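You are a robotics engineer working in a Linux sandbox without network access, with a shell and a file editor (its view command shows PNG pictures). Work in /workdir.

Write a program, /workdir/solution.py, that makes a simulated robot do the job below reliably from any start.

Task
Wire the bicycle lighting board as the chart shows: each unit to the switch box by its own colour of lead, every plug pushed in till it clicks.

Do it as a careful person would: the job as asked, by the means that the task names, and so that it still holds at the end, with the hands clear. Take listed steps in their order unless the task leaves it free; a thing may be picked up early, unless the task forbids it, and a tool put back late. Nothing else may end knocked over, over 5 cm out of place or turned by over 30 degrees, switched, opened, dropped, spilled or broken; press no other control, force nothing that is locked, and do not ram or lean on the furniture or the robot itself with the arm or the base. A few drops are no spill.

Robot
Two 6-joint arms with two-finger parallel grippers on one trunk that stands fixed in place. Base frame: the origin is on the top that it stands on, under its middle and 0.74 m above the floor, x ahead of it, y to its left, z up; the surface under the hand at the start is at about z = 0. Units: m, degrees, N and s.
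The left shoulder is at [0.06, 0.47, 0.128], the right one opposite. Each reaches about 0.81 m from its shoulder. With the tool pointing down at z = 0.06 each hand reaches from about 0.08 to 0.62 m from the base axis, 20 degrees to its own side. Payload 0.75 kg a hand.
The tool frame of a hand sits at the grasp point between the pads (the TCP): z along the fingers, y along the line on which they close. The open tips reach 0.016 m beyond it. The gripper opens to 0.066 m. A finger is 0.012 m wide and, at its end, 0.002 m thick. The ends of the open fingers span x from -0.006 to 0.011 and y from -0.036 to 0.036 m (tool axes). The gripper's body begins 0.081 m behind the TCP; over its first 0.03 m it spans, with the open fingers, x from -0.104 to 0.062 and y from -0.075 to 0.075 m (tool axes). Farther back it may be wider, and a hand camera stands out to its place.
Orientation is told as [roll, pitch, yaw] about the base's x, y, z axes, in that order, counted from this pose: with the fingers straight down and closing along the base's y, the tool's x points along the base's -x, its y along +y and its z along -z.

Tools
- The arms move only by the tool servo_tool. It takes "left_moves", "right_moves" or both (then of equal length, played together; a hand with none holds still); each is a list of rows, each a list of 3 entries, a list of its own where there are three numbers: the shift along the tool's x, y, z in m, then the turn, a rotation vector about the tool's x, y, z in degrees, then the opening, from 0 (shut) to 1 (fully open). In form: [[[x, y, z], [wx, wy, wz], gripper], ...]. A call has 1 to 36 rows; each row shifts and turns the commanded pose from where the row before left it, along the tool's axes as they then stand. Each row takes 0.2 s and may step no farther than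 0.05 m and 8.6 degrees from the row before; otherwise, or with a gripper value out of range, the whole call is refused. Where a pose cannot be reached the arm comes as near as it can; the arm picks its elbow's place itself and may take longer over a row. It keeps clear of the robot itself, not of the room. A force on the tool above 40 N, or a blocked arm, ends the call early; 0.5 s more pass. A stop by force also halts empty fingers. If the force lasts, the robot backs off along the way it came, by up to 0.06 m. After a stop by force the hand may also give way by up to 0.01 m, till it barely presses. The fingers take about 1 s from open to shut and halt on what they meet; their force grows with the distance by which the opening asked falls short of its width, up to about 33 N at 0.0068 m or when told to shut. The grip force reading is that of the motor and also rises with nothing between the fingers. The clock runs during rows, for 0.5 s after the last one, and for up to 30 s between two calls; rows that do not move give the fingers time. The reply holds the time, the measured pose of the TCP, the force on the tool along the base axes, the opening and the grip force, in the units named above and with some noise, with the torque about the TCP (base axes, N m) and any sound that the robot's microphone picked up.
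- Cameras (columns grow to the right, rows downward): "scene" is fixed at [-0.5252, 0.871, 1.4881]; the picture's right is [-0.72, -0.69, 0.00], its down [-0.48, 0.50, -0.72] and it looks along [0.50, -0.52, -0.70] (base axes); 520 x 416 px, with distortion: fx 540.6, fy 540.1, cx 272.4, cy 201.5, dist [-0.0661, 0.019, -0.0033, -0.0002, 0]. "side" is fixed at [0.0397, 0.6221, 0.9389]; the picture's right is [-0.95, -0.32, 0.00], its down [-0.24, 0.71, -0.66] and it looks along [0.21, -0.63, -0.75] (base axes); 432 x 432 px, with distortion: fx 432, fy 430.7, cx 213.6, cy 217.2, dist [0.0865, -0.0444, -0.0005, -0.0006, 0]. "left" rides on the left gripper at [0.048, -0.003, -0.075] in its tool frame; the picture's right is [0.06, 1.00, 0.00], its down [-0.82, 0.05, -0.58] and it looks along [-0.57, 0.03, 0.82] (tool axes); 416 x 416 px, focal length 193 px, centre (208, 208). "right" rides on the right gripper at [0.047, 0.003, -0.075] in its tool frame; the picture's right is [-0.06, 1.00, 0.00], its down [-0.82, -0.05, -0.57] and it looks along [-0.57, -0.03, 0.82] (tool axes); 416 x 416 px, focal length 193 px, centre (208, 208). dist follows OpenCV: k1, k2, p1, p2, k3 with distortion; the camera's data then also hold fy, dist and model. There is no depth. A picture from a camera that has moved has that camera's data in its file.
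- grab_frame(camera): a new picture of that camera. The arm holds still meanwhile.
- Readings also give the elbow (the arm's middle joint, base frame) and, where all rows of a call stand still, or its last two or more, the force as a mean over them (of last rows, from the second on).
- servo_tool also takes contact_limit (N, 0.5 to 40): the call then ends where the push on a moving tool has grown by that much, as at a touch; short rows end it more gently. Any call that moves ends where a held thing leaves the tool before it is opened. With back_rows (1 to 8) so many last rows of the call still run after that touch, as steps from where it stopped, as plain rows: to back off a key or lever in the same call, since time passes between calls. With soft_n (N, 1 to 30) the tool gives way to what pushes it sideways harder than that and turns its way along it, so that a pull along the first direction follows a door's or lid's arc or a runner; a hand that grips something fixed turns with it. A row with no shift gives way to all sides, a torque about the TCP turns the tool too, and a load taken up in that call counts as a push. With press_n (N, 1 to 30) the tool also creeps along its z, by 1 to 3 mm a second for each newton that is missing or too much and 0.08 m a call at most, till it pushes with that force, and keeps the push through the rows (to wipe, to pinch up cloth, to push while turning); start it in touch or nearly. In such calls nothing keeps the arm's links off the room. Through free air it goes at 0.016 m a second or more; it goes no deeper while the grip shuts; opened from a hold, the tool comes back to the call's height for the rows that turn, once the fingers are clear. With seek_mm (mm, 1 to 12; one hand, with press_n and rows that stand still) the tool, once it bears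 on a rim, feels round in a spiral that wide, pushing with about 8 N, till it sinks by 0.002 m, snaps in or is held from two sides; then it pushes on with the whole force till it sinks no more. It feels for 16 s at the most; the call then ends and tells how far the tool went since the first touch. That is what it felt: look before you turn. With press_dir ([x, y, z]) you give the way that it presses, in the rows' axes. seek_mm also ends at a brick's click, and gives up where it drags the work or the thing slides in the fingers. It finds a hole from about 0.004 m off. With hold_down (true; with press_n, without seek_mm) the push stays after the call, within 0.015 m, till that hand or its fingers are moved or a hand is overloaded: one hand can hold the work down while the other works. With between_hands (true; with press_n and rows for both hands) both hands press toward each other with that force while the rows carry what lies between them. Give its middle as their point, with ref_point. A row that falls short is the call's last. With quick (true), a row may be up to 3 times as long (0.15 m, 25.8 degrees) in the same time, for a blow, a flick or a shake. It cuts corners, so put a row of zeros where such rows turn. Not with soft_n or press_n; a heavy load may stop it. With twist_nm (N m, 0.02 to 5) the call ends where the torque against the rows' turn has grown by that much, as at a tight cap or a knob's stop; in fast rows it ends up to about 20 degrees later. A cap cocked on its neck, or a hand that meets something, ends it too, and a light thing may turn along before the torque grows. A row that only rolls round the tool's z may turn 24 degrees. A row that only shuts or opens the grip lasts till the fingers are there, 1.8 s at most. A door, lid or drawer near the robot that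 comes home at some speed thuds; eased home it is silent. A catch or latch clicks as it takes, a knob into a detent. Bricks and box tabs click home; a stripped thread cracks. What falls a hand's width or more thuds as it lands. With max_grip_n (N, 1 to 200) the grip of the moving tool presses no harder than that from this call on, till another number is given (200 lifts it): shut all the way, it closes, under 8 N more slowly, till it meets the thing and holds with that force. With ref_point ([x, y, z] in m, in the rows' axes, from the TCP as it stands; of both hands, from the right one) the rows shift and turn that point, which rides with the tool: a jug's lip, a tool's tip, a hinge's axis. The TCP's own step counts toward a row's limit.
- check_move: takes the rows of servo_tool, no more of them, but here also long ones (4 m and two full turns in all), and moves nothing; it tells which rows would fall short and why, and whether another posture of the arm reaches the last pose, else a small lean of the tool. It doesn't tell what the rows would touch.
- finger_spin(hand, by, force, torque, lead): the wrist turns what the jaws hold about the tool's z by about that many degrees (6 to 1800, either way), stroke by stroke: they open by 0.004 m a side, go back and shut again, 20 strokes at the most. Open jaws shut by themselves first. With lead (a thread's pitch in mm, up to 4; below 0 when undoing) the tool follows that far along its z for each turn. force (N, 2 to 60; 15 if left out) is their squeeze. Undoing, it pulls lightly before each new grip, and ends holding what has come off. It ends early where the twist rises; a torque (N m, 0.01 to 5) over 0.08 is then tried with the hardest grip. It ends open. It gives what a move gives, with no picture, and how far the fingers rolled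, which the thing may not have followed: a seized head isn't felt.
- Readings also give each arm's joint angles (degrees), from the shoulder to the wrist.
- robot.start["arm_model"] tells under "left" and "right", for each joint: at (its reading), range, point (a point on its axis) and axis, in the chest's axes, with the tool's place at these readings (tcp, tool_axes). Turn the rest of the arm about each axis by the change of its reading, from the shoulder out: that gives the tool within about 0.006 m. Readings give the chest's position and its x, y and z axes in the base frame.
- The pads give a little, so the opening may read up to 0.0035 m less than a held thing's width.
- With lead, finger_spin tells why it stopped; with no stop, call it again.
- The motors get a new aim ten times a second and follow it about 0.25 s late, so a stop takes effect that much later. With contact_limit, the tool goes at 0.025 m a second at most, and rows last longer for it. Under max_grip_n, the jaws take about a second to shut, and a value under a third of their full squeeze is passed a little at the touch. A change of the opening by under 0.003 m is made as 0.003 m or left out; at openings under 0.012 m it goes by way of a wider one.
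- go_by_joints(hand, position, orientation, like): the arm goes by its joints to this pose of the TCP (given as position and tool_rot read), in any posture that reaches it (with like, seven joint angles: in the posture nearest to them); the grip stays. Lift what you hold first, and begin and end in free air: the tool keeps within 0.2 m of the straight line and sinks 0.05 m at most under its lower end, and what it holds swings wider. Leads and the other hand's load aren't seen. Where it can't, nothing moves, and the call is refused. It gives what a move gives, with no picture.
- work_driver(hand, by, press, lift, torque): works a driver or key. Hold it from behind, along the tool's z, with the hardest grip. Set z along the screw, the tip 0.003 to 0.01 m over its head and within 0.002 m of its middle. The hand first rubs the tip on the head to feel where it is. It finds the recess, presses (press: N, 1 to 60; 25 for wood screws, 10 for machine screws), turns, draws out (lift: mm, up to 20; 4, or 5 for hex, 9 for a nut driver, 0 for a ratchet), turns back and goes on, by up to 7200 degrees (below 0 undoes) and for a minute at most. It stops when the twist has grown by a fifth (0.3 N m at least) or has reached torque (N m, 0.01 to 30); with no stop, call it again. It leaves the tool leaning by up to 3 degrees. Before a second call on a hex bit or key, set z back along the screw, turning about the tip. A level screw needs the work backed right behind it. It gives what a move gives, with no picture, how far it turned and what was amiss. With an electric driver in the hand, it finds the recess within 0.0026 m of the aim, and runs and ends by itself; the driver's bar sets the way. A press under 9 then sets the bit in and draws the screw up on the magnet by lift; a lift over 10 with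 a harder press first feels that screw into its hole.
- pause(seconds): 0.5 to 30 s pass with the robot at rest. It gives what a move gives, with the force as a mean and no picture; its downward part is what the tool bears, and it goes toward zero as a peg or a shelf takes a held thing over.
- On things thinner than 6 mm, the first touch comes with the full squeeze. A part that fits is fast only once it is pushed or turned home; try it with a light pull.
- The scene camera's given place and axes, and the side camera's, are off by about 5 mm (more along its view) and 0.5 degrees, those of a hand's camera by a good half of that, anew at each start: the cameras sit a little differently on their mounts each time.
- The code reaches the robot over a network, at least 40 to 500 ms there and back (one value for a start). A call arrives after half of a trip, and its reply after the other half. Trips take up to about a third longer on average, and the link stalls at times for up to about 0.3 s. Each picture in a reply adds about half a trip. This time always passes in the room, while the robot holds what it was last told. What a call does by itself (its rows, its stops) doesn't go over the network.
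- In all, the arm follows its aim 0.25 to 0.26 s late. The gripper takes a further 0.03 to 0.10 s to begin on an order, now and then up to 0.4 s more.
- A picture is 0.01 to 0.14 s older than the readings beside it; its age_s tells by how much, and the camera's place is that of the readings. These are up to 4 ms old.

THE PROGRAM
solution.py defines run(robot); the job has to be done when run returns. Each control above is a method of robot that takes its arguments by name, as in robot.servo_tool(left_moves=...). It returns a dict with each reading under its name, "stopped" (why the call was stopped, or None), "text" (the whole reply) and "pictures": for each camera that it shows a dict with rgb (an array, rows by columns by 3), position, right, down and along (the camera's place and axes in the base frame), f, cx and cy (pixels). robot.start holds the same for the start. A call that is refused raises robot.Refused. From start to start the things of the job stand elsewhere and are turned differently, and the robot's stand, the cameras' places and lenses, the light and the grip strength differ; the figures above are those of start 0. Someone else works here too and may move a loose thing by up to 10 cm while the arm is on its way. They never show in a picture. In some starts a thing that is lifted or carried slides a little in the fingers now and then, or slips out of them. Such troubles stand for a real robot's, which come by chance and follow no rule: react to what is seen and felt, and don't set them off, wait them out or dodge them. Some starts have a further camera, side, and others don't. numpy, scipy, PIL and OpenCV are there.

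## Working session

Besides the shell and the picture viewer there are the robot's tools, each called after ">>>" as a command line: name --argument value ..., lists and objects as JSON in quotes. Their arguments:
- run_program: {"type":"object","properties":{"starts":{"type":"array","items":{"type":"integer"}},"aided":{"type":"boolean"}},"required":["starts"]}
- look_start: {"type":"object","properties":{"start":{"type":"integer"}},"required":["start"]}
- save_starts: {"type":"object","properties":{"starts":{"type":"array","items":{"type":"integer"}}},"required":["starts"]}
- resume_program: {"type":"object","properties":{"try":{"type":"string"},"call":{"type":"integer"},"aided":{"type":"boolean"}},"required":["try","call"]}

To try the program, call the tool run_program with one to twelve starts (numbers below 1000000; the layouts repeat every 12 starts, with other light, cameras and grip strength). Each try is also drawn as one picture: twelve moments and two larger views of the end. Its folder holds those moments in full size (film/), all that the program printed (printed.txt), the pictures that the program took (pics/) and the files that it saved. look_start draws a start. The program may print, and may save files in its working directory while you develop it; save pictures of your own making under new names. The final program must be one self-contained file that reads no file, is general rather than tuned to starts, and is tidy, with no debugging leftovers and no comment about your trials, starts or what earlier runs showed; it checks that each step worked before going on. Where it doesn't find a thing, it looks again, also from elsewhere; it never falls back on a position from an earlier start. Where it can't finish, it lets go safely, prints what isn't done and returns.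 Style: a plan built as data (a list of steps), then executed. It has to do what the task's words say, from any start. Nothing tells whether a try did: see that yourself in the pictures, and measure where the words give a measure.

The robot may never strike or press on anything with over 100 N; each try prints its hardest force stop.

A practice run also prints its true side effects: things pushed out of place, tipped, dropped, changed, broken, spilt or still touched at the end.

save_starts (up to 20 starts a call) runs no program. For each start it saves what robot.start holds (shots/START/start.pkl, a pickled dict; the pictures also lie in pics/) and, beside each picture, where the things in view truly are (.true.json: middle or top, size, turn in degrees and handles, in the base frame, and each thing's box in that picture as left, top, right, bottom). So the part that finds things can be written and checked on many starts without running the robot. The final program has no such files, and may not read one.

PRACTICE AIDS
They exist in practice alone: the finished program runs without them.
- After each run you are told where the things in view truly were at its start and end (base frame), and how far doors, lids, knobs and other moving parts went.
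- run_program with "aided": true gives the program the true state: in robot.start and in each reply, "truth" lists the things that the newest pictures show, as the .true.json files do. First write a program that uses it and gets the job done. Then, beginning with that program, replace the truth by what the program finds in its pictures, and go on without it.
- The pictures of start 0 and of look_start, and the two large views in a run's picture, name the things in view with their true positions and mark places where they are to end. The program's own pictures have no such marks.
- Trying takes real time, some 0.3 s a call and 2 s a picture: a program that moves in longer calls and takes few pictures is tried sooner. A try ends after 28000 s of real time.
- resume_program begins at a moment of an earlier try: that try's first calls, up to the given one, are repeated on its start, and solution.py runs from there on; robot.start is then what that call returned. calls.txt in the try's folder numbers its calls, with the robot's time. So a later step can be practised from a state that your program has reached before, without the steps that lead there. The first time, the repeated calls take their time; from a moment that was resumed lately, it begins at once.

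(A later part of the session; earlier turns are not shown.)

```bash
    spots = []
    while len(spots) < 12 and blobs.max() >= 0.55:
        at = np.unravel_index(blobs.argmax(), blobs.shape)
        blobs[np.hypot(x - x[at], y - y[at]) < 0.018] = 0
        spots.append(points[at])
    return spots


def lying_plugs(camera, sure, seated):
    """Poses of the plugs of one colour that lie on the table, without those that sit in the sockets named."""
    found = []
    for spot in thick_spots(camera, sure):
        starts = np.array([[*(spot + along * heading(yaw)), yaw, 0] for yaw in np.radians(np.arange(0, 360, 10))
                           for along in (-0.006, -0.003, 0, 0.003, 0.006)])
        first = starts[plug_fit(camera, sure, starts).argmax()]
        fits = [refine_plug(camera, sure, start, [0.002, 0.002, 0, 0.1, 0]) for start in (first, first + HALF_TURN)]
        plug, score = max(fits, key=lambda fit: fit[1])
        ends = plug[:3] + np.outer([-PLUG_HALF, PLUG_HALF - 0.005], axis_of(plug))
        if score > 0.42 and camera.sees(ends).all() and all(apart(plug, other) > 0.009 for other in found):
            plug[3] = wrap(plug[3])
            found.append(plug)
    pixels = [camera.project(socket_point(name) - BARREL_HALF * AHEAD) for name in seated]
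    return [plug for plug in found if all(np.linalg.norm(camera.project(plug[:3]) - pixel) > 12 for pixel in pixels)]


def seat_gap(camera, colour, name):
    """How far the plug in a socket stands off the face, and how well a plug fits the picture there."""
    grids = np.meshgrid(np.arange(-0.004, 0.0111, 0.0005), np.arange(-0.003, 0.0031, 0.0005))
    gaps, sides = (grid.ravel() for grid in grids)
    centres = socket_point(name) + np.outer(-BARREL_HALF - gaps, AHEAD) + np.outer(sides, LEFT)
    scores = plug_fit(camera, colour_maps(camera)[colour], np.c_[centres, np.zeros((len(gaps), 2))], REAR_OUTLINE)
    return gaps[scores.argmax()], scores.max()
E
cat > dev/p4_ground.py <<'E'


class Ground:
    """What was last seen on the table in front of the board: the colour of each cell and the loose plugs."""

    CELL, CORNER, SHAPE = 0.001, np.array([-0.40, -0.40]), (394, 695)

    def __init__(self):
        x, y = np.indices(self.SHAPE) * self.CELL + self.CORNER[:, None, None]
        self.points = np.stack([x, y, np.full_like(x, CORD_R)], -1)
        self.shade = {colour: np.zeros(self.SHAPE, np.float32) for colour in COLOURS}
        self.plugs = {colour: [] for colour in COLOURS}
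        self.usable = np.pad(np.ones(np.subtract(self.SHAPE, 2), bool), 1)

    def leave_out(self, centre, radius):
        self.usable &= apart(self.points, centre) > radius

    def cells(self, points):
        index = np.round((points[..., :2] - self.CORNER) / self.CELL).astype(int)
        return tuple(np.moveaxis(np.clip(index, 0, np.array(self.SHAPE) - 1), -1, 0))

    def update(self, camera, filled):
        """Takes in a picture from above; filled tells the colour of the plug in each socket that has one."""
        maps = colour_maps(camera)
        shown = in_view(camera, self.points, 2) & self.usable
        for colour in COLOURS:
            self.shade[colour][shown] = camera.sample(maps[colour], self.points)[shown]
            found = lying_plugs(camera, maps[colour], [name for name in filled if filled[name] == colour])
            found = [plug for plug in found if self.usable[self.cells(plug)] and in_view(camera, plug[:3], 10)]
            unseen = [plug for plug in self.plugs[colour]
                      if not in_view(camera, plug[:3], 22) and all(apart(plug, new) > 0.012 for new in found)]
            self.plugs[colour] = found + unseen

    def taken(self, but=None):
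        """The cells that leads cover, leaving one colour out of account."""
        return np.any([self.shade[colour] > 0.5 for colour in COLOURS if colour != but], axis=0)

    def clutter(self, plug, along, across):
        """The number of cells that leads cover in a box beside a plug."""
        along, across = np.meshgrid(np.arange(*along, self.CELL), np.arange(*across, self.CELL), indexing="ij")
        box = plug[:3] + along[..., None] * heading(plug[3]) + across[..., None] * heading(plug[3] + np.pi / 2)
        return int(self.taken()[self.cells(box)].sum())

    def room(self, but=None):
        """How far each cell is from the nearest lead or from the robot's feet."""
        free = (self.usable & ~self.taken(but)).astype(np.uint8)
        return cv2.distanceTransform(free, cv2.DIST_L2, 5) * self.CELL

    def pieces(self, colour, least):
        """Labels of the connected stretches of one colour that cover at least so many cells."""
        _, labels, stats, _ = cv2.connectedComponentsWithStats((self.shade[colour] > 0.49).astype(np.uint8))
        return labels * (stats[labels, cv2.CC_STAT_AREA] >= least)

    def far_end(self, colour, anchors):
        """The point of a lead that lies farthest from its seated plug, or from the board if it has none."""
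        cord = self.points[self.pieces(colour, 150) > 0]
        if not len(cord):
            raise Trouble(f"the {colour} lead is not in sight")
        return cord[(apart(cord, anchors[0]) if anchors else -cord[:, 0]).argmax()]

    def stretches(self, colour, near):
        """Poses of straight stretches of a cord with room beside them, the nearest to a point first."""
        cord = self.points[self.pieces(colour, 150) > 0]
        cost = np.linalg.norm(cord - near, axis=1) + 5 * np.maximum(0.02 - self.room(colour)[self.cells(cord)], 0)
        for point in cord[np.argsort(cost)[::25]]:
            close = cord[apart(cord, point) < 0.016, :2]
            _, spread, axes = np.linalg.svd(close - close.mean(0), full_matrices=False)
            if len(close) > 60 and spread[1] < 0.28 * spread[0]:
                dx, dy = axes[0] * np.sign(axes[0, 0])
                yield np.r_[close.mean(0), BARREL_R, np.arctan2(dy, dx), 0]

    def crossings(self):
        """Where one lead hides a stretch of another, as (upper colour, lower colour, point)."""
        solid, found = {colour: self.pieces(colour, 300) > 0 for colour in COLOURS}, []
        for lower in COLOURS:
            labels = self.pieces(lower, 50)
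            for one, other in combinations([np.argwhere(labels == n) for n in np.unique(labels)[1:]], 2):
                gaps, nearest = cKDTree(one).query(other)
                line = np.linspace(one[nearest[gaps.argmin()]], other[gaps.argmin()], 15).round().astype(int)
                found += [(upper, lower, self.CORNER + line[7] * self.CELL) for upper in COLOURS
                          if upper != lower and gaps.min() < 50 and solid[upper][tuple(line.T)].mean() > 0.35]
        return found
E
cat > dev/p5_hand.py <<'E'


# ---------------------------------------------------------------------------------------------------------------------
# Moving the arm
# ---------------------------------------------------------------------------------------------------------------------

OPEN, PICK_OPENING, TRAVEL_Z, MAX_ROWS = 0.066, 0.021, 0.085, 36
# The joints are soft (N m a radian), and the arm counts as blocked where one is bent by more than STALL.
STIFFNESS, STALL = np.array([80, 300, 300, 75, 150, 25.0]), np.radians(7)
# Tool frame: the point that bears a plug's push, and points on the finger tips and on the gripper's body.
GRIP = np.array([0, 0, 0.0125])
TIPS = np.array([(x, side * (PICK_OPENING / 2 + 0.003), 0.016) for x in (-0.006, 0.006) for side in (-1, 1)])
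BODY = np.array([(x, y, z) for x in (-0.035, 0.015, 0.062) for y in np.linspace(-0.075, 0.075, 5)
                 for z in (-0.072, -0.11)]
                + [(x, y, -0.103) for x in (-0.104, -0.07) for y in np.linspace(-0.06, 0.06, 5)])


def is_clear(position, rot, margin=0.006):
    """Whether the gripper keeps off the board and what stands on and behind it."""

    def gap(hull):
        points = (position + hull @ rot.T)[:, None]
        outside = np.maximum(np.maximum(OBSTACLES[:, 0] - points, points - OBSTACLES[:, 1]), 0)
        return np.linalg.norm(outside, axis=-1).min()

    return gap(TIPS) > 0.002 and gap(BODY) > margin


def spares(position, rot, points):
    """Whether the opened fingers keep off plugs at these points as they come down to this pose."""
    x, y, z = np.moveaxis((points[:, None] - position - np.outer([0, 0.02, 0.04], UP)) @ rot, -1, 0)
    back = 0.016 - z
    between = (abs(y) < PICK_OPENING / 2 + 0.009 + 0.4 * back) & (abs(x - 0.1 * back) < 0.015 + 0.2 * back)
    return not (between & (back > -0.007)).any()


class Hand:
    """One arm with its camera, moved in the board frame.

    q holds the joint readings, lead how far the motors' aim is ahead of them, and slack the part of the lead that
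    only makes up for friction.
    """

    def __init__(self, robot, name):
        self.robot, self.name, self.chain = robot, name, Chain(robot.start, name)
        self.opening, self.lead, self.slack, self.heard = OPEN, np.zeros(6), np.zeros(6), set()
        self.read(robot.start)
        mounted = Camera.of(robot.start["pictures"][name]).within(*self.chain.forward(self.q))
        self.calibration = Calibration(self.chain, mounted)

    def read(self, reply):
        """Takes in the readings and the sounds of a reply."""
        self.width, self.force = reply[self.name + "_grip_width"], np.array(reply[self.name + "_wrist_force"])
        sounds = " ".join(line for line in reply["text"].splitlines() if line.startswith("heard"))
        self.heard |= {sound for sound in ("snap", "click", "pop") if sound in sounds}
        rot = Rotation.from_euler("xyz", reply[self.name + "_tool_rot"], degrees=True).as_matrix() @ DOWN
        rough = np.radians(reply[self.name + "_joint angles"])[JOINTS]
        exact = self.chain.inverse(np.array(reply[self.name + "_position"]), rot, rough)
        self.q = rough if exact is None else exact

    def pose(self):
        return self.calibration.tool(self.q)

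    def band(self, q):
        """How far the motors' aim may lead each joint before friction lets it follow."""
        reach = apart(self.chain.forward(q)[0], self.chain.points[1])
        return np.radians([0.1, 1.4 * max(reach, 0.28), 0.24, 0.12, 0.2, 0.08])

    def give(self, q, force):
        """How far the joints bend when the finger tips bear this force."""
        position, rot, axes, points = self.chain.links(q)
        return np.cross(axes, position + rot @ GRIP - points) @ force / STIFFNESS

    def strength(self):
        """The hardest push toward the board that the arm keeps up before it counts as blocked."""
        return STALL / abs(self.give(self.q, AHEAD)).max()

    def joints_for(self, position, rot, near):
        q = self.calibration.joints(position, rot, near)
        usable = q is not None and (q > self.chain.limits[:, 0]).all() and (q < self.chain.limits[:, 1]).all()
        return q if usable else None

    def from_shoulder(self, points):
        return apart(points, self.calibration.to_board(self.chain.points[0], DOWN)[0])

    def azimuth(self, position):
        ahead = self.calibration.to_base(position, DOWN)[0] - self.chain.points[0]
        return np.arctan2(ahead[1], ahead[0])

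    def reaches(self, position, rot):
        """Whether the arm takes this pose with ease and without meeting its own shoulder."""
        body = position + BODY @ rot.T
        if (self.from_shoulder(body)[body[:, 2] < 0.2] < 0.1).any():
            return False
        near = np.radians([0, 15, 90, 0, 60, 0])
        near[0] = self.azimuth(position)
        near[5] = wrap(near[0] - angles_of(rot)[0])
        q = self.joints_for(position, rot, near)
        if q is None:
            return False
        _, _, elbow, _, wrist, spin = np.degrees(q)
        return 42 < elbow < 165 and wrist > 8 and abs(spin) < 168

    def send(self, rows):
        """Plays rows of servo_tool; returns why they were stopped, if they were."""
        try:
            reply = self.robot.servo_tool(**{self.name + "_moves": rows})
        except self.robot.Refused as refusal:
            raise Trouble(f"a move was refused: {refusal}") from refusal
        self.read(reply)
        if reply["stopped"]:
            self.lead = self.slack = np.zeros(6)
        return reply["stopped"]

    def grip(self, opening):
        self.opening, rows = opening, [[[0, 0, 0], [0, 0, 0], opening / OPEN]]
        if self.send(rows):
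            self.send(rows)

    def rows_through(self, aims):
        """Rows of servo_tool that take the motors' aim through these joint angles."""
        poses = [self.chain.forward(aims[0])]
        for start, end in zip(aims, aims[1:]):
            position, rot = self.chain.forward(end)
            count = 1 + int(max(np.linalg.norm(position - poses[-1][0]) / 0.042,
                                np.linalg.norm(turn_of(poses[-1][1].T @ rot)) / np.radians(7.5)))
            poses += [self.chain.forward(start + (end - start) * (k + 1) / count) for k in range(count)]
        return [[(r0.T @ (p1 - p0)).tolist(), np.degrees(turn_of(r0.T @ r1)).tolist(), self.opening / OPEN]
                for (p0, r0), (p1, r1) in zip(poses, poses[1:])]

    def joints_along(self, path, pace):
        """Joint readings on straight lines from here through the poses of path, no farther than pace apart."""
        (position, rot), steps = self.pose(), [self.q]
        for end, end_rot in path:
            shift, spin = end - position, turn_of(rot.T @ end_rot)
            count = max(1, int(np.ceil(max(np.linalg.norm(shift) / pace, np.linalg.norm(spin) / np.radians(5.5)))))
            for share in np.arange(1, count + 1) / count:
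                steps.append(self.joints_for(position + share * shift, rot @ turn(share * spin), steps[-1]))
                if steps[-1] is None:
                    raise Trouble(f"a pose is beyond the {self.name} arm's reach")
            position, rot = end, end_rot
        return steps

    def move(self, *path, opening=None, pace=0.03, push=None, wait=0):
        """Goes through the poses of path, pressing with the force push; returns why it stopped, if it did."""
        self.opening = self.opening if opening is None else opening
        steps, slack, aims = self.joints_along(path, pace), self.slack, [self.q + self.lead]
        for before, q in zip(steps, steps[1:]):
            slack = np.clip(slack + 2 * (q - before), -self.band(q), self.band(q))
            aims.append(q + slack + (0 if push is None else self.give(q, push)))
        rows = self.rows_through(aims + aims[-1:] * wait)
        for first in range(0, len(rows), MAX_ROWS):
            stopped = self.send(rows[first:first + MAX_ROWS])
            if stopped:
                return stopped
        self.lead, self.slack = aims[-1] - self.q, slack
        if push is None:
            band, sliding = self.band(self.q), (self.q - steps[0]) * np.sign(slack) > np.radians(0.08)
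            self.lead = self.slack = np.where(sliding, np.sign(slack) * band, np.clip(self.lead, -band, band))
        elif abs(self.lead[0]) - abs(self.give(self.q, self.force)[0]) > STALL / 2:
            self.lead = self.slack = np.zeros(6)
            log('TROUBLE-not the arm gave up its push')
            return "the arm gave up its push"
        return None

    def go(self, *path, **options):
        """A move through free air, which has to arrive."""
        stopped = self.move(*path, **options)
        if stopped or np.linalg.norm(self.pose()[0] - path[-1][0]) > 0.025:
            raise Trouble(stopped or "the hand fell short of its goal")

    def travel(self, position, rot, height=TRAVEL_Z, via=(), **options):
        """Goes up to height, across by the points of via and down to a pose, swinging wide of the board if need be."""
        here, now = self.pose()
        start, end = np.r_[here, angles_of(now)], np.r_[position, angles_of(rot)]
        # Both yaws are counted within the half turn that the wrist has to either side.
        for pose, middle in ((start, self.q[0] - self.q[5]), (end, self.azimuth(position))):
            pose[3] = middle + wrap(pose[3] - middle)
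        between = [np.r_[point, angles] for point, angles in zip(via, np.linspace(start[3:], end[3:], len(via)))]
        for back in (0, -0.12, -0.16):
            above = [np.r_[min(pose[0], back), pose[1], max(pose[2], height), pose[3:]] for pose in (start, end)]
            stops, path = [start, above[0], *between, above[1], end], []
            for one, other in zip(stops, stops[1:]):
                change = other - one
                count = int(np.ceil(max(np.linalg.norm(change[:3]) / 0.028, abs(change[3:]).max() / 0.085)))
                path += [(pose[:3], attitude(*pose[3:])) for pose in np.linspace(one, other, count + 1)[1:]]
            if all(is_clear(*pose, 0.002) for pose in path):
                break
        self.go(*path, wait=2, **options)

    def lower(self, position, rot):
        """Sinks to a pose in ever smaller steps and eases off at a touch; returns how far above it the hand stays."""
        self.go((position + 0.008 * UP, rot), pace=0.012, wait=1)
        resting = self.force[2]
        for height in (0.005, 0.003, 0.0015, 0.0):
            if self.move((position + height * UP, rot), wait=1):
                break
            if self.force[2] > resting + 6:
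                self.move((self.pose()[0] + 0.0008 * UP, rot), wait=1)
                break
        return self.pose()[0][2] - position[2]

    def picture(self):
        """A new picture with its camera in the board frame. The camera's place is also the arm's freshest reading."""
        camera = Camera.of(self.robot.grab_frame(camera=self.name)["pictures"][self.name])
        rot = camera.rot @ self.calibration.mounted.rot.T
        q = self.chain.inverse(camera.position - rot @ self.calibration.mounted.position, rot, self.q)
        if q is not None:
            self.q, self.lead = q, self.lead + self.q - q
        return self.calibration.camera(self.q, camera.rgb)

    def look(self):
        """A new picture that also refines the calibration."""
        camera = self.picture()
        self.calibration.learn(self.q, camera)
        return self.calibration.camera(self.q, camera.rgb)
E
```

```text
(no output)
```

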